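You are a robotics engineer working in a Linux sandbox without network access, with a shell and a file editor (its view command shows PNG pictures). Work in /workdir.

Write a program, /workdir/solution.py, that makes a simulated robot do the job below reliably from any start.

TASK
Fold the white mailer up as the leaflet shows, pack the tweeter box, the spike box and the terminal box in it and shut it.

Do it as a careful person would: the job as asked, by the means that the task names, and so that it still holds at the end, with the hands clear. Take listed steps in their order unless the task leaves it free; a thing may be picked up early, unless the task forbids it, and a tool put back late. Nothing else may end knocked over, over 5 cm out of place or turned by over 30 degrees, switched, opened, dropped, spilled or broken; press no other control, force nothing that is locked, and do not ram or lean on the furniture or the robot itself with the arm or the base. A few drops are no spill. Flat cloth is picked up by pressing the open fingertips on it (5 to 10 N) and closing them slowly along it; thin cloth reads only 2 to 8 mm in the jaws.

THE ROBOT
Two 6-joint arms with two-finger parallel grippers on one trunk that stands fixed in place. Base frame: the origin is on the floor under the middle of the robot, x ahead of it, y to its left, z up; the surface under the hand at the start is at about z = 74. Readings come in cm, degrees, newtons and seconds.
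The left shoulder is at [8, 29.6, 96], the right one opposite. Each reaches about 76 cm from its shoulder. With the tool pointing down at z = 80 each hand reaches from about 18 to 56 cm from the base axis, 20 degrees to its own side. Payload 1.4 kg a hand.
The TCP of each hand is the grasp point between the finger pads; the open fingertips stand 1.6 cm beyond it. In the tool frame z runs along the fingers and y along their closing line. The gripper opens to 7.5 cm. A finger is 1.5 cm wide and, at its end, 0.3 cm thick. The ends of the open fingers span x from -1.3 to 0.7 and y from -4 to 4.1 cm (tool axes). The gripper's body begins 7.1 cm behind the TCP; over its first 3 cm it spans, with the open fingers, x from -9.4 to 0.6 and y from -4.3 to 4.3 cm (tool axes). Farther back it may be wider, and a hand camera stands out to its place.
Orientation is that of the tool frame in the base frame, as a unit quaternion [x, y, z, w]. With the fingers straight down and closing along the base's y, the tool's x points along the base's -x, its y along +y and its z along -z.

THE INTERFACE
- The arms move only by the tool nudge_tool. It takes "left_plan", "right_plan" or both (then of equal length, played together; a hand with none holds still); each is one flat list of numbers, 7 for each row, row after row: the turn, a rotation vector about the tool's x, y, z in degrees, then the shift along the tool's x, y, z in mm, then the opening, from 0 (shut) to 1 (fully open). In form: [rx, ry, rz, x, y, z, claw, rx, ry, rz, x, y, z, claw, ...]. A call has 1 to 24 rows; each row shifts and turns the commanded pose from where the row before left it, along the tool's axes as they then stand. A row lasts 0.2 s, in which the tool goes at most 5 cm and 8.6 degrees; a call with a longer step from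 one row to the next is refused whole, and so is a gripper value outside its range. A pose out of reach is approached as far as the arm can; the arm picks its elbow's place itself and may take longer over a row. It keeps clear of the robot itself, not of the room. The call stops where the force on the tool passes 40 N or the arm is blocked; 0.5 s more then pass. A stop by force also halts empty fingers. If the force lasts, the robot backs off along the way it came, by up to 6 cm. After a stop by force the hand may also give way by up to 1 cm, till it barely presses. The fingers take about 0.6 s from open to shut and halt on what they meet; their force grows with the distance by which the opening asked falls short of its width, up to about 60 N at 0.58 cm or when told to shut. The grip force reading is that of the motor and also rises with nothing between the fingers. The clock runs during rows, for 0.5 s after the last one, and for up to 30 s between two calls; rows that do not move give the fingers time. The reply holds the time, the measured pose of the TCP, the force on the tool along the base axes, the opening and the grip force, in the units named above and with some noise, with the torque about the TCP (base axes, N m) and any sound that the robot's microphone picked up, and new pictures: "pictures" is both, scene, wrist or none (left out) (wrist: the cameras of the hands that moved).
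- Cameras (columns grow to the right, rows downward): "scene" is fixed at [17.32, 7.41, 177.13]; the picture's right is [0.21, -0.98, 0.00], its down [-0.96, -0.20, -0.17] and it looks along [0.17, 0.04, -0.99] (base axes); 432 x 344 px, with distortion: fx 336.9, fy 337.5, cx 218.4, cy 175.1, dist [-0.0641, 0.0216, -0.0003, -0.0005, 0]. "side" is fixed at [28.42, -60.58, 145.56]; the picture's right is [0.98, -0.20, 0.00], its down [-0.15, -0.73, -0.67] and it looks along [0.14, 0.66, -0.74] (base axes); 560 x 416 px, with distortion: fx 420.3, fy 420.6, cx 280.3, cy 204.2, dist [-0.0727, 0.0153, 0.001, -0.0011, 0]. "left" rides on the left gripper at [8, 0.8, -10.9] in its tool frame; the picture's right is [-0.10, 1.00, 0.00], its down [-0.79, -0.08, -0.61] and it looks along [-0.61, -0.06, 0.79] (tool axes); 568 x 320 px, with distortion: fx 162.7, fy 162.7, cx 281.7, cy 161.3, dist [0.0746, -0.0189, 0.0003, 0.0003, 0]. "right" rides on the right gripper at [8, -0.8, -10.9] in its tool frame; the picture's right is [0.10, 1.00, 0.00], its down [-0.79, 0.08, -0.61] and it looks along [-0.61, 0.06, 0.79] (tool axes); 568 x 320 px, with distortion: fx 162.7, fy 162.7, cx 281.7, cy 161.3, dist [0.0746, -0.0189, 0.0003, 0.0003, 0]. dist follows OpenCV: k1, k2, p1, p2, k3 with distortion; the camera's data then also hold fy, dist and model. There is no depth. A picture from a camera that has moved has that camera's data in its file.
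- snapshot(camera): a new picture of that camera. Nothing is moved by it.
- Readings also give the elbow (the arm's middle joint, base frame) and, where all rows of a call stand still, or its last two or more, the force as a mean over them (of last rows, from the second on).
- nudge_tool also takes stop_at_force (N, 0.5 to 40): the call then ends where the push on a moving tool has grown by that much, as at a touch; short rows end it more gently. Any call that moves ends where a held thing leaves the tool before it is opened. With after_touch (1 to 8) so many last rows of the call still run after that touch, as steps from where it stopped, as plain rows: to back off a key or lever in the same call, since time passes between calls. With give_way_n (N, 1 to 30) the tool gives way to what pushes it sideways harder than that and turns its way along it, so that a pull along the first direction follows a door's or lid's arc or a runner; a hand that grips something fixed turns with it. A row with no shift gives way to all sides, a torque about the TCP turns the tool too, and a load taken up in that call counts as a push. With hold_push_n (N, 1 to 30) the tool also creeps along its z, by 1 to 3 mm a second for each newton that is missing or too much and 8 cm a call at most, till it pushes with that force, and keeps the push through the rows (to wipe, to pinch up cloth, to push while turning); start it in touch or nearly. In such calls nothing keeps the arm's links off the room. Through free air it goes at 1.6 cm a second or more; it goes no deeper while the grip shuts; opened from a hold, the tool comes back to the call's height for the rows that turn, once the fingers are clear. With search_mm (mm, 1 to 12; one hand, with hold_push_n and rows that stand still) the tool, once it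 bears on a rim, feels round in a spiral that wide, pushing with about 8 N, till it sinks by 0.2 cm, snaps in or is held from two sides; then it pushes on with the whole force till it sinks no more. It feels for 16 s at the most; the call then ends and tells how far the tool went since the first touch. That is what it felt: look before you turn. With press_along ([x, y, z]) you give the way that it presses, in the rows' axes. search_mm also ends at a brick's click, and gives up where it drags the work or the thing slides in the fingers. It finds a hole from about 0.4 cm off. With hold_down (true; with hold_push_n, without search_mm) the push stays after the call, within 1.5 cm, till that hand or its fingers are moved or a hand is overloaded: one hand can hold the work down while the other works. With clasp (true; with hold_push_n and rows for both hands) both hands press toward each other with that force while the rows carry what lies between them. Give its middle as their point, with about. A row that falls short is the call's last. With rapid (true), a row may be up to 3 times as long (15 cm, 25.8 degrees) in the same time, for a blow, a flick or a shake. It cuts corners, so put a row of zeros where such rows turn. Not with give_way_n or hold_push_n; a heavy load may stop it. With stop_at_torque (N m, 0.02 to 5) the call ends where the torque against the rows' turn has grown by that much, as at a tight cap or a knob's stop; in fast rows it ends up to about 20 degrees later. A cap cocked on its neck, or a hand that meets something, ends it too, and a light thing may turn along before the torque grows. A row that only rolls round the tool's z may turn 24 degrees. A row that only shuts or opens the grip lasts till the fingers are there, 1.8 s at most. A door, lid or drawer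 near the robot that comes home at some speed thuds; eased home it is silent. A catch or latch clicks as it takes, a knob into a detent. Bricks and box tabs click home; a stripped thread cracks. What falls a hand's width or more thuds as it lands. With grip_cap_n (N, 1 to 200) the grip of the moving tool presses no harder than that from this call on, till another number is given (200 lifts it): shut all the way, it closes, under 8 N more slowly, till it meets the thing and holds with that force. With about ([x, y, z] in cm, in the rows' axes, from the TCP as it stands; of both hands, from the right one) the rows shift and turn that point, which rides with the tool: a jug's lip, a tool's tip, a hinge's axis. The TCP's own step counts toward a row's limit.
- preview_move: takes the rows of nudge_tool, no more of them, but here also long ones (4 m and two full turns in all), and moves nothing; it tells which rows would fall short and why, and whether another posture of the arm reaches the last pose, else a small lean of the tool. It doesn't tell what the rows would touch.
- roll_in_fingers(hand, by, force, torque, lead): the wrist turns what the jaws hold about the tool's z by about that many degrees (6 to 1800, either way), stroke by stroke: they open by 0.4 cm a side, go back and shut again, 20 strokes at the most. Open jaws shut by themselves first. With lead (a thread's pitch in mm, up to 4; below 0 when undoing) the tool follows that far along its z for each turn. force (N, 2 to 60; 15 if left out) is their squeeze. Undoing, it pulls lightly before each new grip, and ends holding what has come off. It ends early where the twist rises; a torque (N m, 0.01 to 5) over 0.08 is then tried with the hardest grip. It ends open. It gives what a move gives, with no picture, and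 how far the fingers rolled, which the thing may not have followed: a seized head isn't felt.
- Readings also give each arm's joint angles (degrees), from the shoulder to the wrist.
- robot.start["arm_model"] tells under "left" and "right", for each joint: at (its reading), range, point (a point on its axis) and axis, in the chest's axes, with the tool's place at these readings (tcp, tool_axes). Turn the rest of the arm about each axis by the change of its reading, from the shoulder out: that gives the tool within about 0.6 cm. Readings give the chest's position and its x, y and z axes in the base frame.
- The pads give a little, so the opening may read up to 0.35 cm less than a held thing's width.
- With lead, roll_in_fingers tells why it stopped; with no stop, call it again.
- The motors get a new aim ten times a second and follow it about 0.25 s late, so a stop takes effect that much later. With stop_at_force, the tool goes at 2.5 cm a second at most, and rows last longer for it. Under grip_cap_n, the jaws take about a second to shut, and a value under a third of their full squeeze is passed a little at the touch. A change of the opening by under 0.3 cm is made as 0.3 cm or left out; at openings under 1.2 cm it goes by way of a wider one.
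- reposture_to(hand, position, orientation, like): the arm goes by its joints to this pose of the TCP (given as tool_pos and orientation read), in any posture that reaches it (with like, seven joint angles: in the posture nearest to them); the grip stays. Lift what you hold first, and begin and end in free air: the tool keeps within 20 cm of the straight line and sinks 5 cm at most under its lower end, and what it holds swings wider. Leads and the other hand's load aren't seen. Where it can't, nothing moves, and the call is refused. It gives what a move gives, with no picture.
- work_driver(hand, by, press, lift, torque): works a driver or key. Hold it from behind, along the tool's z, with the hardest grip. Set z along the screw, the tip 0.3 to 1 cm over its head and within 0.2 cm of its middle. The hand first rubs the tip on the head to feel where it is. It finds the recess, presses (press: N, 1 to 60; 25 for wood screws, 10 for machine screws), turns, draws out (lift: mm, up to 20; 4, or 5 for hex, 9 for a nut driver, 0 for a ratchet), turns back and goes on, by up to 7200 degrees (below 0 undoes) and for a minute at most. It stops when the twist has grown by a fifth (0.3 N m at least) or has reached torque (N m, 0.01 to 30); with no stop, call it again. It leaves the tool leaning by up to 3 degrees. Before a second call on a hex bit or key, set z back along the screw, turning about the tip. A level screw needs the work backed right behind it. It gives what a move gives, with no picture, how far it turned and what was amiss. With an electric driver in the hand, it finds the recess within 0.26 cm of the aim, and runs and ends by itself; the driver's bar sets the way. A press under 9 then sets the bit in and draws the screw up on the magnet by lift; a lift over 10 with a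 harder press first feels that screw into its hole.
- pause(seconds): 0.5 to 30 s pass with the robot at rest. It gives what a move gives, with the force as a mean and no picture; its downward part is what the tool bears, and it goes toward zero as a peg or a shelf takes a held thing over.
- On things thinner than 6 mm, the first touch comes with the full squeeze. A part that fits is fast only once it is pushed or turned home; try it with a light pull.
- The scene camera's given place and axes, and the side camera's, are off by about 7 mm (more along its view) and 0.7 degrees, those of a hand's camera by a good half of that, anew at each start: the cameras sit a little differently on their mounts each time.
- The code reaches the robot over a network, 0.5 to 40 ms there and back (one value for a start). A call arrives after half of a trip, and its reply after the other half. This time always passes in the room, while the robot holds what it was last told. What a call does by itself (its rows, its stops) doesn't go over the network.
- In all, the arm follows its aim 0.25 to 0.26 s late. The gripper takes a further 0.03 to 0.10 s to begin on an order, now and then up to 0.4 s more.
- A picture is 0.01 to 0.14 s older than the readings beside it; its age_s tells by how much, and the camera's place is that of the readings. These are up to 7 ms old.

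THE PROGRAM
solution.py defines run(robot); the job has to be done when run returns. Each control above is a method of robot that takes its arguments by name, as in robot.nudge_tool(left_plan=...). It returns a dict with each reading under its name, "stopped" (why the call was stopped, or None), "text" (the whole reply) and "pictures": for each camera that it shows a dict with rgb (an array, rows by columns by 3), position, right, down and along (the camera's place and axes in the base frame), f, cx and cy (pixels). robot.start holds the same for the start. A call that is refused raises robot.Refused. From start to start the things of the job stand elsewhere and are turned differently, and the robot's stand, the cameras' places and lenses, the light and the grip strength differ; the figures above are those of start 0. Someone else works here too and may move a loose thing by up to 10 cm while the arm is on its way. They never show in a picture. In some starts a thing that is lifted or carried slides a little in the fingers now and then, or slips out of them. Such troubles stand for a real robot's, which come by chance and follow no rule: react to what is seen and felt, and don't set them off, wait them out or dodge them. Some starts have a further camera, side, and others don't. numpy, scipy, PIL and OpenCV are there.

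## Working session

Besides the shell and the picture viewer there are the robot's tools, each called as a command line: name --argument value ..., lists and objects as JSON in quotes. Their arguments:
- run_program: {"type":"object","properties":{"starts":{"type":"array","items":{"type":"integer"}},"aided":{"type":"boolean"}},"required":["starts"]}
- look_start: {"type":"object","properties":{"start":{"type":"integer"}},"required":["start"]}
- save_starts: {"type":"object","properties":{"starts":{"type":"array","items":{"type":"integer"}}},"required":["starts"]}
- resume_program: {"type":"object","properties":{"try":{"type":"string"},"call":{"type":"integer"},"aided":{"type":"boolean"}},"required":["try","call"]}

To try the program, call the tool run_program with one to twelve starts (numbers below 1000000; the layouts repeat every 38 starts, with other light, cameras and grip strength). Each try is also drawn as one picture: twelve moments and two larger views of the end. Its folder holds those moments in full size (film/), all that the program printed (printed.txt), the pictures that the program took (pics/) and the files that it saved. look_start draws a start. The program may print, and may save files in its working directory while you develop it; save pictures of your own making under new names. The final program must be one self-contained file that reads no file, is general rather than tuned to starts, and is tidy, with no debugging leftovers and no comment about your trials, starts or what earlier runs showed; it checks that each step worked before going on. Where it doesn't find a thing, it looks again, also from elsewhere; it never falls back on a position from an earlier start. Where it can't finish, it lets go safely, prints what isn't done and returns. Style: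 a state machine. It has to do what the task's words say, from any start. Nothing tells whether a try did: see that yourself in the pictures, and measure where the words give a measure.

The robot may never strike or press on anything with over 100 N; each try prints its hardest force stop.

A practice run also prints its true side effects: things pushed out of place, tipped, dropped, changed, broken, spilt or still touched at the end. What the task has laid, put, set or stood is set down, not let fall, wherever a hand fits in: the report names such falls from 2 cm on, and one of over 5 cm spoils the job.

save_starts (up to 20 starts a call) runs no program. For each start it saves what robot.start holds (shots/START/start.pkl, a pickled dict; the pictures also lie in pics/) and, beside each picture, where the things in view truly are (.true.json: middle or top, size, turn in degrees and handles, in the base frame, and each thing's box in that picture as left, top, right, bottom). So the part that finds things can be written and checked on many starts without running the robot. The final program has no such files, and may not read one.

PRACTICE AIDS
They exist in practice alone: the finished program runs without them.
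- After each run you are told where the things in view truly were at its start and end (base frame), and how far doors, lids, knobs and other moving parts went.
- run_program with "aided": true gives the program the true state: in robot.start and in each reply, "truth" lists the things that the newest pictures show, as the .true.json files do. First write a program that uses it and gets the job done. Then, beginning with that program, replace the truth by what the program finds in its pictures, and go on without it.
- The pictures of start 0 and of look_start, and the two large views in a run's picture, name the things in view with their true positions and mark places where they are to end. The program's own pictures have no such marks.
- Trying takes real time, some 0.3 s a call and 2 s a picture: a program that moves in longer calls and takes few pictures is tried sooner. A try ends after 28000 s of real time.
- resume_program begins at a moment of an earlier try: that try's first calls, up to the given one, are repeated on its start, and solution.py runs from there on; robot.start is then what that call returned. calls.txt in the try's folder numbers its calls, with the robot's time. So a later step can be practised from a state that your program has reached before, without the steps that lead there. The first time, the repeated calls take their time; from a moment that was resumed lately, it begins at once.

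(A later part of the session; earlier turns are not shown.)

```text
truly, parts that move: white mailer right wall top turns from 90 (shut) to 0 (open) degrees: 0 at the start, -0.5 to 80.1 on the way, 77.8 at the end; white mailer right outer wall turns from 90 (shut) to 0 (open) degrees: -0 at the start, -0.1 to 90.4 on the way, 89.7 at the end; white mailer right inner wall turns from 90 (shut) to 0 (open) degrees: 0 at the start, -0.1 to 131.5 on the way, 101.5 at the end; white mailer right back ear turns from 90 (shut) to 0 (open) degrees: 0 at the start, -75.1 to 155.5 on the way, 89.5 at the end; white mailer right front ear turns from 90 (shut) to 0 (open) degrees: -0 at the start, -52.4 to 154.8 on the way, 89.5 at the end; white mailer front wall turns from 90 (shut) to 0 (open) degrees: -0 at the start, -0 to 154 on the way, 89.3 at the end; white mailer back wall turns from 90 (shut) to 0 (open) degrees: -0 at the start, -0 to 160.5 on the way, 91 at the end; white mailer right lid wing turns from 90 (shut) to 0 (open) degrees: 0 at the start, 0 to 165.4 on the way, 91.5 at the end
DONE

start 85: the program ran to its end; ended at 1062 s after 696 calls; force stops 0; side effects: none; picture: runs/142_start85/film.png
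truly, at the start (base frame, cm): white mailer middle [36.0, 2.6, 74.1], turned -39.0 degrees; tweeter box middle [31.4, 28.7, 74.9], turned -1.0 degrees; white mailer inside top [36.2, 2.9, 74.3], turned -39.0 degrees; spike box middle [21.2, -17.1, 74.8], turned -139.0 degrees; terminal box middle [35.6, -22.0, 74.8], turned -149.0 degrees; white mailer front wall middle [29.9, -4.8, 74.1], turned to 0.0 degrees (shut 90.0, open 0.0); white mailer right front ear middle [39.8, -12.7, 74.1], turned to -0.0 degrees (shut 90.0, open 0.0); white mailer left back ear middle [32.2, 17.9, 74.1], turned to 0.0 degrees (shut 90.0, open 0.0); white mailer right outer wall middle [46.8, -6.3, 74.1], turned to -0.0 degrees (shut 90.0, open 0.0); white mailer left outer wall middle [25.2, 11.5, 74.1], turned to -0.0 degrees (shut 90.0, open 0.0); white mailer left wall top middle [22.1, 14.0, 74.1], turned to 0.0 degrees (shut 90.0, open 0.0); white mailer right wall top middle [49.9, -8.8, 74.1], turned to 0.0 degrees (shut 90.0, open 0.0); white mailer left front ear middle [20.3, 3.4, 74.1], turned to -0.0 degrees (shut 90.0, open 0.0); white mailer left inner wall middle [19.1, 16.5, 74.1], turned to 0.0 degrees (shut 90.0, open 0.0); white mailer back wall middle [42.1, 10.0, 74.1], turned to -0.0 degrees (shut 90.0, open 0.0); white mailer left lid wing middle [38.8, 24.8, 74.1], turned to 0.0 degrees (shut 90.0, open 0.0)
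truly, at the end (base frame, cm): white mailer middle [40.3, 0.0, 74.1], turned -90.0 degrees; tweeter box middle [40.7, 0.5, 75.2], turned -1.0 degrees; white mailer inside top [40.7, 0.0, 74.3], turned -90.0 degrees; spike box middle [40.7, 6.1, 75.1], turned 180.0 degrees; terminal box middle [41.1, -5.5, 75.1], turned -178.0 degrees; white mailer right wall top middle [40.2, -10.0, 81.5], turned to 78.9 degrees (shut 90.0, open 0.0); white mailer left wall top middle [40.4, 10.0, 81.5], turned to 79.5 degrees (shut 90.0, open 0.0); white mailer right front ear middle [37.0, -10.0, 77.7], turned to 89.5 degrees (shut 90.0, open 0.0); white mailer right outer wall middle [40.2, -10.3, 77.8], turned to 89.7 degrees (shut 90.0, open 0.0); white mailer right inner wall middle [40.2, -9.6, 78.0], turned to 100.4 degrees (shut 90.0, open 0.0); white mailer left front ear middle [37.1, 10.1, 77.7], turned to 89.5 degrees (shut 90.0, open 0.0); white mailer right lid wing middle [40.4, -9.0, 78.5], turned to 93.7 degrees (shut 90.0, open 0.0); white mailer left outer wall middle [40.4, 10.4, 77.8], turned to 89.7 degrees (shut 90.0, open 0.0); white mailer left inner wall middle [40.4, 9.7, 78.0], turned to 99.9 degrees (shut 90.0, open 0.0); white mailer right back ear middle [43.4, -10.0, 77.6], turned to 89.5 degrees (shut 90.0, open 0.0); white mailer left lid wing middle [40.5, 9.1, 78.5], turned to 92.4 degrees (shut 90.0, open 0.0)
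truly, parts that move: white mailer front wall turns from 90 (shut) to 0 (open) degrees: 0 at the start, 0 to 156.7 on the way, 89.3 at the end; white mailer right front ear turns from 90 (shut) to 0 (open) degrees: -0 at the start, -61.6 to 157.7 on the way, 89.5 at the end; white mailer left back ear turns from 90 (shut) to 0 (open) degrees: 0 at the start, -72.6 to 154.1 on the way, 89.5 at the end; white mailer right outer wall turns from 90 (shut) to 0 (open) degrees: -0 at the start, -0 to 90.4 on the way, 89.7 at the end; white mailer left outer wall turns from 90 (shut) to 0 (open) degrees: -0 at the start, -0 to 90.4 on the way, 89.7 at the end; white mailer left wall top turns from 90 (shut) to 0 (open) degrees: 0 at the start, -0.7 to 80.7 on the way, 79.5 at the end; white mailer right wall top turns from 90 (shut) to 0 (open) degrees: 0 at the start, -0.6 to 80.7 on the way, 78.9 at the end; white mailer left front ear turns from 90 (shut) to 0 (open) degrees: -0 at the start, -61.6 to 154 on the way, 89.5 at the end
DONE

start 86: the program ran to its end; ended at 963 s after 605 calls; force stops 0; side effects: none; picture: runs/142_start86/film.png
truly, at the start (base frame, cm): white mailer middle [31.0, 12.4, 74.1], turned -53.0 degrees; tweeter box middle [31.0, 41.2, 74.9], turned -165.0 degrees; white mailer inside top [31.3, 12.7, 74.3], turned -53.0 degrees; spike box middle [45.6, -28.8, 74.8], turned -173.0 degrees; terminal box middle [29.7, -15.5, 74.8], turned 153.0 degrees; white mailer back wall middle [38.6, 18.2, 74.1], turned to -0.0 degrees (shut 90.0, open 0.0); white mailer right front ear middle [31.0, -3.3, 74.1], turned to -0.0 degrees (shut 90.0, open 0.0); white mailer left back ear middle [31.0, 28.2, 74.1], turned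 to 0.0 degrees (shut 90.0, open 0.0); white mailer left outer wall middle [22.6, 23.6, 74.1], turned to -0.0 degrees (shut 90.0, open 0.0); white mailer lid middle [46.2, 23.8, 74.1], turned to -0.0 degrees (shut 90.0, open 0.0); white mailer right wall top middle [41.8, -2.0, 74.1], turned to 0.0 degrees (shut 90.0, open 0.0); white mailer right inner wall middle [44.1, -5.1, 74.1], turned to 0.0 degrees (shut 90.0, open 0.0); white mailer right outer wall middle [39.4, 1.2, 74.1], turned to -0.0 degrees (shut 90.0, open 0.0); white mailer left lid wing middle [39.0, 33.3, 74.1], turned to 0.0 degrees (shut 90.0, open 0.0); white mailer left wall top middle [20.2, 26.8, 74.1], turned to 0.0 degrees (shut 90.0, open 0.0); white mailer right back ear middle [46.1, 8.0, 74.1], turned to 0.0 degrees (shut 90.0, open 0.0)
truly, at the end (base frame, cm): white mailer right wall top middle [40.9, -10.1, 81.5], turned to 84.0 degrees (shut 90.0, open 0.0); white mailer left wall top middle [40.5, 9.9, 81.5], turned to 81.9 degrees (shut 90.0, open 0.0); white mailer right outer wall middle [40.9, -10.4, 77.8], turned to 89.7 degrees (shut 90.0, open 0.0); white mailer right inner wall middle [40.9, -9.7, 77.9], turned to 95.4 degrees (shut 90.0, open 0.0); white mailer right lid wing middle [41.0, -9.1, 78.5], turned to 93.3 degrees (shut 90.0, open 0.0); white mailer left outer wall middle [40.5, 10.3, 77.8], turned to 89.7 degrees (shut 90.0, open 0.0); white mailer left inner wall middle [40.5, 9.6, 78.0], turned to 97.5 degrees (shut 90.0, open 0.0); white mailer left lid wing middle [40.6, 9.0, 78.5], turned to 92.7 degrees (shut 90.0, open 0.0); red plug middle [43.8, -50.6, 74.7], turned -90.0 degrees; red lead middle [31.4, -53.0, 74.3]; white mailer lid middle [40.7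, -0.1, 81.2], turned to 91.3 degrees (shut 90.0, open 0.0); white mailer front wall middle [34.7, -0.2, 77.8], turned to 89.3 degrees (shut 90.0, open 0.0); red plug middle [43.8, -55.4, 74.7], turned -90.0 degrees; white mailer back wall middle [46.5, 0.0, 77.8], turned to 91.0 degrees (shut 90.0, open 0.0); test amplifier middle [58.5, -55.5, 77.7], turned -90.0 degrees
truly, parts that move: white mailer back wall turns from 90 (shut) to 0 (open) degrees: -0 at the start, -0 to 159.6 on the way, 91 at the end; white mailer right front ear turns from 90 (shut) to 0 (open) degrees: -0 at the start, -35 to 157.6 on the way, 89.5 at the end; white mailer left back ear turns from 90 (shut) to 0 (open) degrees: 0 at the start, -72.3 to 151.3 on the way, 89.5 at the end; white mailer left outer wall turns from 90 (shut) to 0 (open) degrees: -0 at the start, -0 to 90.4 on the way, 89.7 at the end; white mailer lid turns from 90 (shut) to 0 (open) degrees: -0 at the start, -42.8 to 91.3 on the way, 91.3 at the end; white mailer right wall top turns from 90 (shut) to 0 (open) degrees: 0 at the start, -0.5 to 85.5 on the way, 84 at the end; white mailer right inner wall turns from 90 (shut) to 0 (open) degrees: 0 at the start, 0 to 130.1 on the way, 95.4 at the end; white mailer right outer wall turns from 90 (shut) to 0 (open) degrees: -0 at the start, -0.1 to 90.4 on the way, 89.7 at the end
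DONE

start 87: the program ran to its end; ended at 741 s after 518 calls; force stops 0; side effects: none; picture: runs/142_start87/film.png
truly, at the start (base frame, cm): white mailer middle [27.8, 11.0, 74.1], turned -55.0 degrees; tweeter box middle [40.3, 40.3, 74.9], turned 118.0 degrees; white mailer inside top [28.1, 11.2, 74.3], turned -55.0 degrees; spike box middle [31.3, -30.4, 74.8], turned 115.0 degrees; terminal box middle [52.8, -20.7, 74.8], turned -131.0 degrees; white mailer back wall middle [35.7, 16.4, 74.1], turned to -0.0 degrees (shut 90.0, open 0.0); white mailer right front ear middle [27.2, -4.8, 74.1], turned to -0.0 degrees (shut 90.0, open 0.0); white mailer lid middle [43.4, 21.8, 74.1], turned to -0.0 degrees (shut 90.0, open 0.0); white mailer right inner wall middle [40.3, -7.0, 74.1], turned to 0.0 degrees (shut 90.0, open 0.0); white mailer right wall top middle [38.0, -3.8, 74.1], turned to 0.0 degrees (shut 90.0, open 0.0); white mailer left back ear middle [28.4, 26.7, 74.1], turned to 0.0 degrees (shut 90.0, open 0.0); white mailer right outer wall middle [35.8, -0.5, 74.1], turned to -0.0 degrees (shut 90.0, open 0.0); white mailer left lid wing middle [36.6, 31.6, 74.1], turned to 0.0 degrees (shut 90.0, open 0.0); white mailer right back ear middle [42.7, 5.9, 74.1], turned to 0.0 degrees (shut 90.0, open 0.0); white mailer right lid wing middle [50.2, 11.9, 74.1], turned to 0.0 degrees (shut 90.0, open 0.0); white mailer left outer wall middle [19.8, 22.5, 74.1], turned to -0.0 degrees (shut 90.0, open 0.0)
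truly, at the end (base frame, cm): white mailer middle [39.8, -0.4, 74.1], turned -90.0 degrees; tweeter box middle [42.5, 45.7, 74.9], turned -156.0 degrees; white mailer inside top [40.2, -0.4, 74.3], turned -90.0 degrees; spike box middle [59.1, -33.5, 74.8], turned 177.0 degrees; terminal box middle [34.1, -33.3, 74.8], turned 174.0 degrees; white mailer right lid wing middle [47.9, -12.4, 86.8], turned to 0.0 degrees (shut 90.0, open 0.0); white mailer left lid wing middle [48.0, 11.5, 86.8], turned to 0.0 degrees (shut 90.0, open 0.0); white mailer right wall top middle [39.8, -10.4, 81.5], turned to 81.3 degrees (shut 90.0, open 0.0); white mailer left wall top middle [39.9, 9.6, 81.5], turned to 81.1 degrees (shut 90.0, open 0.0); white mailer right front ear middle [36.5, -10.4, 77.7], turned to 89.5 degrees (shut 90.0, open 0.0); white mailer right outer wall middle [39.8, -10.8, 77.8], turned to 89.7 degrees (shut 90.0, open 0.0); white mailer left outer wall middle [39.9, 9.9, 77.8], turned to 89.7 degrees (shut 90.0, open 0.0); white mailer right inner wall middle [39.8, -10.1, 78.0], turned to 98.1 degrees (shut 90.0, open 0.0); white mailer left inner wall middle [39.9, 9.2, 78.0], turned to 98.3 degrees (shut 90.0, open 0.0); white mailer right back ear middle [43.1, -10.4, 77.7], turned to 89.5 degrees (shut 90.0, open 0.0); white mailer left back ear middle [43.2, 9.6, 77.7], turned to 89.5 degrees (shut 90.0, open 0.0)
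truly, parts that move: white mailer back wall turns from 90 (shut) to 0 (open) degrees: -0 at the start, -0 to 159.7 on the way, 89.1 at the end; white mailer right front ear turns from 90 (shut) to 0 (open) degrees: -0 at the start, -70.9 to 158.7 on the way, 89.5 at the end; white mailer lid turns from 90 (shut) to 0 (open) degrees: -0 at the start, -44 to 38.7 on the way, -20.8 at the end; white mailer right inner wall turns from 90 (shut) to 0 (open) degrees: 0 at the start, -0.1 to 131 on the way, 98.1 at the end; white mailer right wall top turns from 90 (shut) to 0 (open) degrees: 0 at the start, -0.6 to 81.4 on the way, 81.3 at the end; white mailer left back ear turns from 90 (shut) to 0 (open) degrees: 0 at the start, -72.7 to 156 on the way, 89.5 at the end; white mailer right outer wall turns from 90 (shut) to 0 (open) degrees: -0 at the start, -0 to 90.4 on the way, 89.7 at the end; white mailer left lid wing turns from 90 (shut) to 0 (open) degrees: 0 at the start, 0 to 0.1 on the way, 0 at the end
GIVE UP pack failed again and again

start 88: the program ran to its end; ended at 907 s after 529 calls; force stops 0; side effects: none; picture: runs/142_start88/film.png
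truly, at the start (base frame, cm): white mailer middle [43.9, -9.1, 74.1], turned -97.0 degrees; tweeter box middle [39.5, 30.1, 74.9], turned -109.0 degrees; white mailer inside top [44.3, -9.2, 74.3], turned -97.0 degrees; spike box middle [53.8, -43.9, 74.8], turned 16.0 degrees; terminal box middle [41.1, -47.1, 74.8], turned -104.0 degrees; white mailer left front ear middle [36.1, 4.6, 74.1], turned to -0.0 degrees (shut 90.0, open 0.0); white mailer front wall middle [34.4, -8.0, 74.1], turned to -0.0 degrees (shut 90.0, open 0.0); red lead middle [41.4, -68.0, 74.3]; white mailer left outer wall middle [45.6, 4.8, 74.1], turned to -0.0 degrees (shut 90.0, open 0.0); white mailer left wall top middle [46.1, 8.7, 74.1], turned to 0.0 degrees (shut 90.0, open 0.0); white mailer left inner wall middle [46.6, 12.6, 74.1], turned to 0.0 degrees (shut 90.0, open 0.0); white mailer right front ear middle [33.0, -20.5, 74.1], turned to -0.0 degrees (shut 90.0, open 0.0); white mailer left back ear middle [54.8, 2.3, 74.1], turned to 0.0 degrees (shut 90.0, open 0.0); red plug middle [53.8, -65.6, 74.7], turned -90.0 degrees; white mailer back wall middle [53.4, -10.3, 74.1], turned to -0.0 degrees (shut 90.0, open 0.0); red plug middle [53.8, -70.4, 74.7], turned -90.0 degrees
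truly, at the end (base frame, cm): white mailer middle [38.7, -0.4, 74.1], turned -91.0 degrees; tweeter box middle [39.5, 0.2, 75.2], turned 0.0 degrees; white mailer inside top [39.1, -0.4, 74.3], turned -91.0 degrees; spike box middle [39.5, 5.8, 75.1], turned -1.0 degrees; terminal box middle [38.5, -5.7, 75.1], turned 0.0 degrees; white mailer right wall top middle [38.6, -10.4, 81.5], turned to 84.2 degrees (shut 90.0, open 0.0); white mailer left wall top middle [38.8, 9.7, 81.5], turned to 84.7 degrees (shut 90.0, open 0.0); white mailer right outer wall middle [38.6, -10.7, 77.8], turned to 89.7 degrees (shut 90.0, open 0.0); white mailer right front ear middle [35.3, -10.3, 77.7], turned to 89.5 degrees (shut 90.0, open 0.0); white mailer left outer wall middle [38.8, 10.0, 77.8], turned to 89.6 degrees (shut 90.0, open 0.0); white mailer left front ear middle [35.5, 9.7, 77.7], turned to 89.5 degrees (shut 90.0, open 0.0); white mailer right inner wall middle [38.6, -10.0, 77.9], turned to 95.3 degrees (shut 90.0, open 0.0); white mailer right lid wing middle [38.8, -9.4, 78.5], turned to 92.6 degrees (shut 90.0, open 0.0); white mailer left inner wall middle [38.8, 9.3, 77.9], turned to 94.7 degrees (shut 90.0, open 0.0); white mailer left lid wing middle [39.0, 8.8, 78.5], turned to 91.2 degrees (shut 90.0, open 0.0); white mailer right back ear middle [41.8, -10.4, 77.6], turned to 89.5 degrees (shut 90.0, open 0.0)
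truly, parts that move: white mailer left front ear turns from 90 (shut) to 0 (open) degrees: -0 at the start, -37.9 to 156.2 on the way, 89.5 at the end; white mailer front wall turns from 90 (shut) to 0 (open) degrees: -0 at the start, -0 to 149.9 on the way, 89.3 at the end; white mailer left outer wall turns from 90 (shut) to 0 (open) degrees: -0 at the start, -0.1 to 90.4 on the way, 89.6 at the end; white mailer left wall top turns from 90 (shut) to 0 (open) degrees: 0 at the start, -0.5 to 86.1 on the way, 84.7 at the end; white mailer left inner wall turns from 90 (shut) to 0 (open) degrees: 0 at the start, 0 to 131.4 on the way, 94.7 at the end; white mailer right front ear turns from 90 (shut) to 0 (open) degrees: -0 at the start, -37.9 to 161.1 on the way, 89.5 at the end; white mailer left back ear turns from 90 (shut) to 0 (open) degrees: 0 at the start, -73.1 to 153.1 on the way, 89.5 at the end; white mailer back wall turns from 90 (shut) to 0 (open) degrees: -0 at the start, -0 to 159.8 on the way, 91 at the end
DONE

start 89: the program ran to its end; ended at 910 s after 569 calls; force stops 0; side effects: none; picture: runs/142_start89/film.png
truly, at the start (base frame, cm): white mailer middle [37.0, -13.2, 74.1], turned -25.0 degrees; tweeter box middle [26.1, 19.4, 74.9], turned 8.0 degrees; white mailer inside top [37.2, -12.9, 74.3], turned -25.0 degrees; spike box middle [39.3, -39.3, 74.8], turned 129.0 degrees; terminal box middle [53.3, -37.5, 74.8], turned -115.0 degrees; white mailer left back ear middle [29.5, 0.6, 74.1], turned to 0.0 degrees (shut 90.0, open 0.0); white mailer left outer wall middle [24.3, -7.4, 74.1], turned to -0.0 degrees (shut 90.0, open 0.0); white mailer left wall top middle [20.7, -5.7, 74.1], turned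 to 0.0 degrees (shut 90.0, open 0.0); white mailer left lid wing middle [34.1, 8.9, 74.1], turned to 0.0 degrees (shut 90.0, open 0.0); white mailer left inner wall middle [17.1, -4.1, 74.1], turned to 0.0 degrees (shut 90.0, open 0.0); white mailer back wall middle [41.0, -4.6, 74.1], turned to -0.0 degrees (shut 90.0, open 0.0); white mailer lid middle [45.0, 4.0, 74.1], turned to -0.0 degrees (shut 90.0, open 0.0); white mailer left front ear middle [21.6, -16.5, 74.1], turned to -0.0 degrees (shut 90.0, open 0.0); white mailer front wall middle [33.0, -21.9, 74.1], turned to 0.0 degrees (shut 90.0, open 0.0); white mailer right front ear middle [44.6, -27.1, 74.1], turned to -0.0 degrees (shut 90.0, open 0.0); white mailer tuck flap middle [48.7, 12.2, 74.1], turned to -0.0 degrees (shut 90.0, open 0.0)
truly, at the end (base frame, cm): white mailer right wall top middle [40.1, -10.5, 81.5], turned to 86.8 degrees (shut 90.0, open 0.0); white mailer left wall top middle [40.3, 9.5, 81.5], turned to 81.2 degrees (shut 90.0, open 0.0); white mailer right outer wall middle [40.1, -10.8, 77.8], turned to 89.6 degrees (shut 90.0, open 0.0); white mailer left outer wall middle [40.3, 9.9, 77.8], turned to 89.7 degrees (shut 90.0, open 0.0); white mailer right inner wall middle [40.1, -10.1, 77.9], turned to 92.6 degrees (shut 90.0, open 0.0); white mailer right lid wing middle [40.3, -9.6, 78.5], turned to 93.0 degrees (shut 90.0, open 0.0); white mailer left inner wall middle [40.3, 9.1, 78.0], turned to 98.2 degrees (shut 90.0, open 0.0); white mailer left lid wing middle [40.5, 8.7, 78.5], turned to 90.9 degrees (shut 90.0, open 0.0); white mailer lid middle [40.2, -0.5, 81.2], turned to 91.3 degrees (shut 90.0, open 0.0); white mailer front wall middle [34.3, -0.4,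 77.8], turned to 89.3 degrees (shut 90.0, open 0.0); white mailer back wall middle [46.1, -0.6, 77.8], turned to 91.0 degrees (shut 90.0, open 0.0); red plug middle [43.8, -60.6, 74.7], turned -90.0 degrees; red lead middle [31.4, -63.0, 74.3]; red plug middle [43.8, -65.4, 74.7], turned -90.0 degrees
truly, parts that move: white mailer left back ear turns from 90 (shut) to 0 (open) degrees: 0 at the start, -72.7 to 152.3 on the way, 89.5 at the end; white mailer left outer wall turns from 90 (shut) to 0 (open) degrees: -0 at the start, -0.1 to 90.4 on the way, 89.7 at the end; white mailer left wall top turns from 90 (shut) to 0 (open) degrees: 0 at the start, -0.5 to 82.7 on the way, 81.2 at the end; white mailer left lid wing turns from 90 (shut) to 0 (open) degrees: 0 at the start, 0 to 165 on the way, 90.9 at the end; white mailer left inner wall turns from 90 (shut) to 0 (open) degrees: 0 at the start, 0 to 131.4 on the way, 98.2 at the end; white mailer back wall turns from 90 (shut) to 0 (open) degrees: -0 at the start, -0 to 159.7 on the way, 91 at the end; white mailer lid turns from 90 (shut) to 0 (open) degrees: -0 at the start, -42 to 91.3 on the way, 91.3 at the end; white mailer left front ear turns from 90 (shut) to 0 (open) degrees: -0 at the start, -28.7 to 154.5 on the way, 89.5 at the end
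DONE

start 90: the program ran to its end; ended at 916 s after 567 calls; force stops 0; side effects: none; picture: runs/142_start90/film.png
truly, at the start (base frame, cm): white mailer middle [42.2, 1.9, 74.1], turned -70.0 degrees; tweeter box middle [34.3, 32.0, 74.9], turned -23.0 degrees; white mailer inside top [42.6, 2.0, 74.3], turned -70.0 degrees; spike box middle [45.5, -31.3, 74.8], turned 64.0 degrees; terminal box middle [64.6, -27.3, 74.8], turned 140.0 degrees; white mailer left front ear middle [29.0, 10.5, 74.1], turned to -0.0 degrees (shut 90.0, open 0.0); white mailer front wall middle [33.3, -1.4, 74.1], turned to -0.0 degrees (shut 90.0, open 0.0); white mailer left outer wall middle [37.4, 15.0, 74.1], turned to -0.0 degrees (shut 90.0, open 0.0); white mailer left wall top middle [36.1, 18.8, 74.1], turned to 0.0 degrees (shut 90.0, open 0.0); white mailer left inner wall middle [34.7, 22.4, 74.1], turned to 0.0 degrees (shut 90.0, open 0.0); white mailer right front ear middle [37.7, -13.2, 74.1], turned to -0.0 degrees (shut 90.0, open 0.0); white mailer left back ear middle [46.7, 17.0, 74.1], turned to 0.0 degrees (shut 90.0, open 0.0); white mailer right outer wall middle [47.0, -11.3, 74.1], turned to -0.0 degrees (shut 90.0, open 0.0); white mailer right wall top middle [48.4, -15.1, 74.1], turned to 0.0 degrees (shut 90.0, open 0.0); white mailer back wall middle [51.2, 5.1, 74.1], turned to -0.0 degrees (shut 90.0, open 0.0); white mailer right inner wall middle [49.7, -18.7, 74.1], turned to 0.0 degrees (shut 90.0, open 0.0)
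truly, at the end (base frame, cm): white mailer middle [39.2, 0.1, 74.1], turned -90.0 degrees; white mailer inside top [39.6, 0.1, 74.3], turned -90.0 degrees; spike box middle [39.8, 5.9, 75.1], turned 1.0 degrees; terminal box middle [40.0, -5.8, 75.1], turned -178.0 degrees; white mailer right wall top middle [39.3, -9.9, 81.5], turned to 79.9 degrees (shut 90.0, open 0.0); white mailer left wall top middle [39.1, 10.1, 81.5], turned to 78.5 degrees (shut 90.0, open 0.0); white mailer right outer wall middle [39.3, -10.3, 77.8], turned to 89.7 degrees (shut 90.0, open 0.0); white mailer right front ear middle [36.0, -10.0, 77.7], turned to 89.5 degrees (shut 90.0, open 0.0); white mailer left outer wall middle [39.1, 10.4, 77.8], turned to 89.7 degrees (shut 90.0, open 0.0); white mailer left front ear middle [35.8, 10.1, 77.7], turned to 89.5 degrees (shut 90.0, open 0.0); white mailer right inner wall middle [39.3, -9.6, 78.0], turned to 99.4 degrees (shut 90.0, open 0.0); white mailer left inner wall middle [39.1, 9.7, 78.0], turned to 100.8 degrees (shut 90.0, open 0.0); white mailer right lid wing middle [39.4, -9.0, 78.5], turned to 92.8 degrees (shut 90.0, open 0.0); white mailer left lid wing middle [39.3, 9.2, 78.5], turned to 92.4 degrees (shut 90.0, open 0.0); white mailer right back ear middle [42.4, -9.9, 77.6], turned to 89.5 degrees (shut 90.0, open 0.0); white mailer left back ear middle [42.3, 10.1, 77.6], turned to 89.6 degrees (shut 90.0, open 0.0)
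truly, parts that move: white mailer left front ear turns from 90 (shut) to 0 (open) degrees: -0 at the start, -48.2 to 158.6 on the way, 89.5 at the end; white mailer front wall turns from 90 (shut) to 0 (open) degrees: -0 at the start, -0 to 152.7 on the way, 89.3 at the end; white mailer left outer wall turns from 90 (shut) to 0 (open) degrees: -0 at the start, -0.1 to 90.4 on the way, 89.7 at the end; white mailer left wall top turns from 90 (shut) to 0 (open) degrees: 0 at the start, -0.5 to 80.8 on the way, 78.5 at the end; white mailer left inner wall turns from 90 (shut) to 0 (open) degrees: 0 at the start, 0 to 131.9 on the way, 100.8 at the end; white mailer right front ear turns from 90 (shut) to 0 (open) degrees: -0 at the start, -48.2 to 160.5 on the way, 89.5 at the end; white mailer left back ear turns from 90 (shut) to 0 (open) degrees: 0 at the start, -73.8 to 155.8 on the way, 89.6 at the end; white mailer right outer wall turns from 90 (shut) to 0 (open) degrees: -0 at the start, -0.1 to 90.4 on the way, 89.7 at the end
DONE

start 91: the program ran to its end; ended at 296 s after 323 calls; force stops 0; side effects: none; picture: runs/142_start91/film.png
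truly, at the start (base frame, cm): white mailer middle [33.0, 17.2, 74.1], turned -148.0 degrees; tweeter box middle [21.7, 39.7, 74.9], turned 135.0 degrees; white mailer inside top [33.3, 16.9, 74.3], turned -148.0 degrees; spike box middle [30.0, -25.3, 74.8], turned -4.0 degrees; terminal box middle [23.0, -12.7, 74.8], turned -76.0 degrees; white mailer front wall middle [28.0, 25.3, 74.1], turned to 0.0 degrees (shut 90.0, open 0.0); white mailer right lid wing middle [32.9, -5.1, 74.1], turned to 0.0 degrees (shut 90.0, open 0.0); white mailer right back ear middle [27.2, 2.6, 74.1], turned to 0.0 degrees (shut 90.0, open 0.0); white mailer left front ear middle [38.8, 31.9, 74.1], turned to -0.0 degrees (shut 90.0, open 0.0); white mailer left outer wall middle [44.9, 24.6, 74.1], turned to -0.0 degrees (shut 90.0, open 0.0); white mailer right wall top middle [17.7, 7.8, 74.1], turned to 0.0 degrees (shut 90.0, open 0.0); white mailer right outer wall middle [21.1, 9.9, 74.1], turned to -0.0 degrees (shut 90.0, open 0.0); white mailer right front ear middle [17.3, 18.6, 74.1], turned to -0.0 degrees (shut 90.0, open 0.0); white mailer right inner wall middle [14.4, 5.7, 74.1], turned to 0.0 degrees (shut 90.0, open 0.0); white mailer back wall middle [38.1, 9.1, 74.1], turned to -0.0 degrees (shut 90.0, open 0.0); white mailer left wall top middle [48.3, 26.7, 74.1], turned to 0.0 degrees (shut 90.0, open 0.0)
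truly, at the end (base frame, cm): white mailer middle [33.0, 17.2, 74.1], turned -148.0 degrees; tweeter box middle [29.8, 45.1, 74.9], turned -148.0 degrees; white mailer inside top [33.3, 16.9, 74.3], turned -148.0 degrees; spike box middle [30.6, -31.2, 74.8], turned -2.0 degrees; terminal box middle [60.0, -29.2, 74.8], turned -179.0 degrees; white mailer left front ear middle [38.8, 31.9, 74.1], turned to -0.0 degrees (shut 90.0, open 0.0); white mailer front wall middle [28.0, 25.3, 74.1], turned to 0.0 degrees (shut 90.0, open 0.0); white mailer left outer wall middle [44.9, 24.6, 74.1], turned to -0.0 degrees (shut 90.0, open 0.0); white mailer left wall top middle [48.3, 26.7, 74.1], turned to 0.0 degrees (shut 90.0, open 0.0); red plug middle [38.8, -45.6, 74.7], turned -90.0 degrees; white mailer left inner wall middle [51.7, 28.8, 74.1], turned to 0.0 degrees (shut 90.0, open 0.0); white mailer left back ear middle [48.7, 15.9, 74.1], turned to 0.0 degrees (shut 90.0, open 0.0); red lead middle [26.4, -48.0, 74.3]; white mailer back wall middle [38.1, 9.1, 74.1], turned to -0.0 degrees (shut 90.0, open 0.0); white mailer right front ear middle [17.3, 18.6, 74.1], turned to -0.0 degrees (shut 90.0, open 0.0); red plug middle [38.8, -50.4, 74.7], turned -90.0 degrees
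truly, parts that move: white mailer front wall turns from 90 (shut) to 0 (open) degrees: 0 at the start, 0 to 0 on the way, 0 at the end; white mailer right lid wing turns from 90 (shut) to 0 (open) degrees: 0 at the start, 0 to 0 on the way, 0 at the end; white mailer right back ear turns from 90 (shut) to 0 (open) degrees: 0 at the start, 0 to 0 on the way, 0 at the end; white mailer left front ear turns from 90 (shut) to 0 (open) degrees: -0 at the start, -0 to -0 on the way, -0 at the end; white mailer left outer wall turns from 90 (shut) to 0 (open) degrees: -0 at the start, -0 to -0 on the way, -0 at the end; white mailer right wall top turns from 90 (shut) to 0 (open) degrees: 0 at the start, 0 to 0 on the way, 0 at the end; white mailer right outer wall turns from 90 (shut) to 0 (open) degrees: -0 at the start, -0 to -0 on the way, -0 at the end; white mailer right front ear turns from 90 (shut) to 0 (open) degrees: -0 at the start, -0 to -0 on the way, -0 at the end
GIVE UP turn blank failed again and again

start 92: the program ran to its end; ended at 820 s after 564 calls; force stops 0; side effects: none; picture: runs/142_start92/film.png
truly, at the start (base frame, cm): white mailer middle [38.9, -10.4, 74.1], turned 19.0 degrees; tweeter box middle [27.5, 28.0, 74.9], turned -34.0 degrees; white mailer inside top [38.7, -10.0, 74.3], turned 19.0 degrees; spike box middle [24.5, -36.1, 74.8], turned 51.0 degrees; terminal box middle [36.5, -34.0, 74.8], turned 71.0 degrees; white mailer left front ear middle [30.0, -23.4, 74.1], turned to -0.0 degrees (shut 90.0, open 0.0); white mailer left lid wing middle [21.4, 3.6, 74.1], turned to 0.0 degrees (shut 90.0, open 0.0); white mailer left back ear middle [23.8, -5.6, 74.1], turned to 0.0 degrees (shut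 90.0, open 0.0); white mailer back wall middle [35.7, -1.3, 74.1], turned to -0.0 degrees (shut 90.0, open 0.0); white mailer lid middle [32.7, 7.6, 74.1], turned to -0.0 degrees (shut 90.0, open 0.0); white mailer front wall middle [42.0, -19.4, 74.1], turned to 0.0 degrees (shut 90.0, open 0.0); white mailer left outer wall middle [25.6, -14.9, 74.1], turned to -0.0 degrees (shut 90.0, open 0.0); white mailer tuck flap middle [29.7, 16.1, 74.1], turned to -0.0 degrees (shut 90.0, open 0.0); white mailer left wall top middle [21.9, -16.2, 74.1], turned to 0.0 degrees (shut 90.0, open 0.0); white mailer left inner wall middle [18.1, -17.5, 74.1], turned to 0.0 degrees (shut 90.0, open 0.0); white mailer right lid wing middle [43.9, 11.4, 74.1], turned to 0.0 degrees (shut 90.0, open 0.0)
truly, at the end (base frame, cm): white mailer middle [39.6, -0.5, 74.1], turned -90.0 degrees; tweeter box middle [41.3, 45.8, 74.9], turned -66.0 degrees; white mailer inside top [40.0, -0.5, 74.3], turned -90.0 degrees; spike box middle [40.3, 5.2, 75.1], turned 180.0 degrees; terminal box middle [39.8, -6.2, 75.1], turned 1.0 degrees; white mailer right lid wing middle [47.5, -12.5, 86.8], turned to 0.1 degrees (shut 90.0, open 0.0); white mailer left lid wing middle [47.7, 11.3, 86.8], turned to 0.0 degrees (shut 90.0, open 0.0); white mailer right wall top middle [39.5, -10.6, 81.5], turned to 80.9 degrees (shut 90.0, open 0.0); white mailer left wall top middle [39.6, 9.5, 81.5], turned to 81.1 degrees (shut 90.0, open 0.0); white mailer right front ear middle [36.2, -10.5, 77.7], turned to 89.5 degrees (shut 90.0, open 0.0); white mailer right outer wall middle [39.5, -10.9, 77.8], turned to 89.7 degrees (shut 90.0, open 0.0); white mailer right inner wall middle [39.5, -10.2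, 78.0], turned to 98.4 degrees (shut 90.0, open 0.0); white mailer left front ear middle [36.3, 9.5, 77.7], turned to 89.5 degrees (shut 90.0, open 0.0); white mailer left outer wall middle [39.6, 9.8, 77.8], turned to 89.7 degrees (shut 90.0, open 0.0); white mailer left inner wall middle [39.6, 9.1, 78.0], turned to 98.3 degrees (shut 90.0, open 0.0); white mailer right back ear middle [42.8, -10.6, 77.7], turned to 89.5 degrees (shut 90.0, open 0.0)
truly, parts that move: white mailer left front ear turns from 90 (shut) to 0 (open) degrees: -0 at the start, -28.8 to 156.9 on the way, 89.5 at the end; white mailer left lid wing turns from 90 (shut) to 0 (open) degrees: 0 at the start, 0 to 0 on the way, 0 at the end; white mailer left back ear turns from 90 (shut) to 0 (open) degrees: 0 at the start, -74.3 to 155.9 on the way, 89.5 at the end; white mailer back wall turns from 90 (shut) to 0 (open) degrees: -0 at the start, -0 to 160.2 on the way, 89.2 at the end; white mailer lid turns from 90 (shut) to 0 (open) degrees: -0 at the start, -42.4 to 38.9 on the way, -19.8 at the end; white mailer front wall turns from 90 (shut) to 0 (open) degrees: 0 at the start, 0 to 147.6 on the way, 89.3 at the end; white mailer left outer wall turns from 90 (shut) to 0 (open) degrees: -0 at the start, -0.1 to 90.4 on the way, 89.7 at the end; white mailer tuck flap turns from 90 (shut) to 0 (open) degrees: -0 at the start, -4.5 to 9.5 on the way, -1.1 at the end
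GIVE UP pack failed again and again

start 93: the program ran to its end; ended at 920 s after 602 calls; force stops 0; side effects: none; picture: runs/142_start93/film.png
truly, at the start (base frame, cm): white mailer middle [33.2, 1.9, 74.1], turned -78.0 degrees; tweeter box middle [45.0, 38.2, 74.9], turned 63.0 degrees; white mailer inside top [33.6, 2.0, 74.3], turned -78.0 degrees; spike box middle [45.6, -16.1, 74.8], turned -76.0 degrees; terminal box middle [48.6, -28.6, 74.8], turned -127.0 degrees; white mailer right front ear middle [26.7, -12.4, 74.1], turned to -0.0 degrees (shut 90.0, open 0.0); white mailer right outer wall middle [36.2, -11.7, 74.1], turned to -0.0 degrees (shut 90.0, open 0.0); white mailer right wall top middle [37.1, -15.6, 74.1], turned to 0.0 degrees (shut 90.0, open 0.0); white mailer right inner wall middle [37.9, -19.5, 74.1], turned to 0.0 degrees (shut 90.0, open 0.0); white mailer left outer wall middle [30.2, 15.6, 74.1], turned to -0.0 degrees (shut 90.0, open 0.0); white mailer left wall top middle [29.3, 19.5, 74.1], turned to 0.0 degrees (shut 90.0, open 0.0); white mailer right back ear middle [45.1, -8.4, 74.1], turned to 0.0 degrees (shut 90.0, open 0.0); white mailer left inner wall middle [28.5, 23.3, 74.1], turned to 0.0 degrees (shut 90.0, open 0.0); white mailer front wall middle [23.9, -0.1, 74.1], turned to -0.0 degrees (shut 90.0, open 0.0); white mailer left front ear middle [21.3, 12.2, 74.1], turned to -0.0 degrees (shut 90.0, open 0.0); white mailer left back ear middle [39.7, 16.3, 74.1], turned to 0.0 degrees (shut 90.0, open 0.0)
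truly, at the end (base frame, cm): white mailer left wall top middle [40.6, 10.1, 81.5], turned to 78.4 degrees (shut 90.0, open 0.0); white mailer right wall top middle [40.5, -9.9, 81.5], turned to 81.5 degrees (shut 90.0, open 0.0); white mailer left outer wall middle [40.6, 10.4, 77.8], turned to 89.7 degrees (shut 90.0, open 0.0); white mailer right outer wall middle [40.4, -10.3, 77.8], turned to 89.7 degrees (shut 90.0, open 0.0); white mailer left inner wall middle [40.6, 9.7, 78.0], turned to 100.9 degrees (shut 90.0, open 0.0); white mailer left lid wing middle [40.7, 9.2, 78.5], turned to 91.9 degrees (shut 90.0, open 0.0); white mailer right inner wall middle [40.5, -9.6, 78.0], turned to 97.9 degrees (shut 90.0, open 0.0); white mailer right lid wing middle [40.6, -9.0, 78.5], turned to 93.6 degrees (shut 90.0, open 0.0); red plug middle [43.8, -50.6, 74.7], turned -90.0 degrees; red lead middle [31.4, -53.0, 74.3]; white mailer lid middle [40.5, 0.1, 81.2], turned to 91.3 degrees (shut 90.0, open 0.0); white mailer front wall middle [34.6, 0.1, 77.8], turned to 89.3 degrees (shut 90.0, open 0.0); red plug middle [43.8, -55.4, 74.7], turned -90.0 degrees; white mailer back wall middle [46.3, 0.0, 77.8], turned to 91.0 degrees (shut 90.0, open 0.0); test amplifier middle [58.5, -55.5, 77.7], turned -90.0 degrees
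truly, parts that move: white mailer right front ear turns from 90 (shut) to 0 (open) degrees: -0 at the start, -28.7 to 157.4 on the way, 89.5 at the end; white mailer right outer wall turns from 90 (shut) to 0 (open) degrees: -0 at the start, -0 to 90.4 on the way, 89.7 at the end; white mailer right wall top turns from 90 (shut) to 0 (open) degrees: 0 at the start, -0.8 to 83.4 on the way, 81.5 at the end; white mailer right inner wall turns from 90 (shut) to 0 (open) degrees: 0 at the start, 0 to 130.5 on the way, 97.9 at the end; white mailer left outer wall turns from 90 (shut) to 0 (open) degrees: -0 at the start, -0 to 90.4 on the way, 89.7 at the end; white mailer left wall top turns from 90 (shut) to 0 (open) degrees: 0 at the start, -0.4 to 80.6 on the way, 78.4 at the end; white mailer right back ear turns from 90 (shut) to 0 (open) degrees: 0 at the start, -70.6 to 156.9 on the way, 89.5 at the end; white mailer left inner wall turns from 90 (shut) to 0 (open) degrees: 0 at the start, 0 to 131.2 on the way, 100.9 at the end
DONE
```

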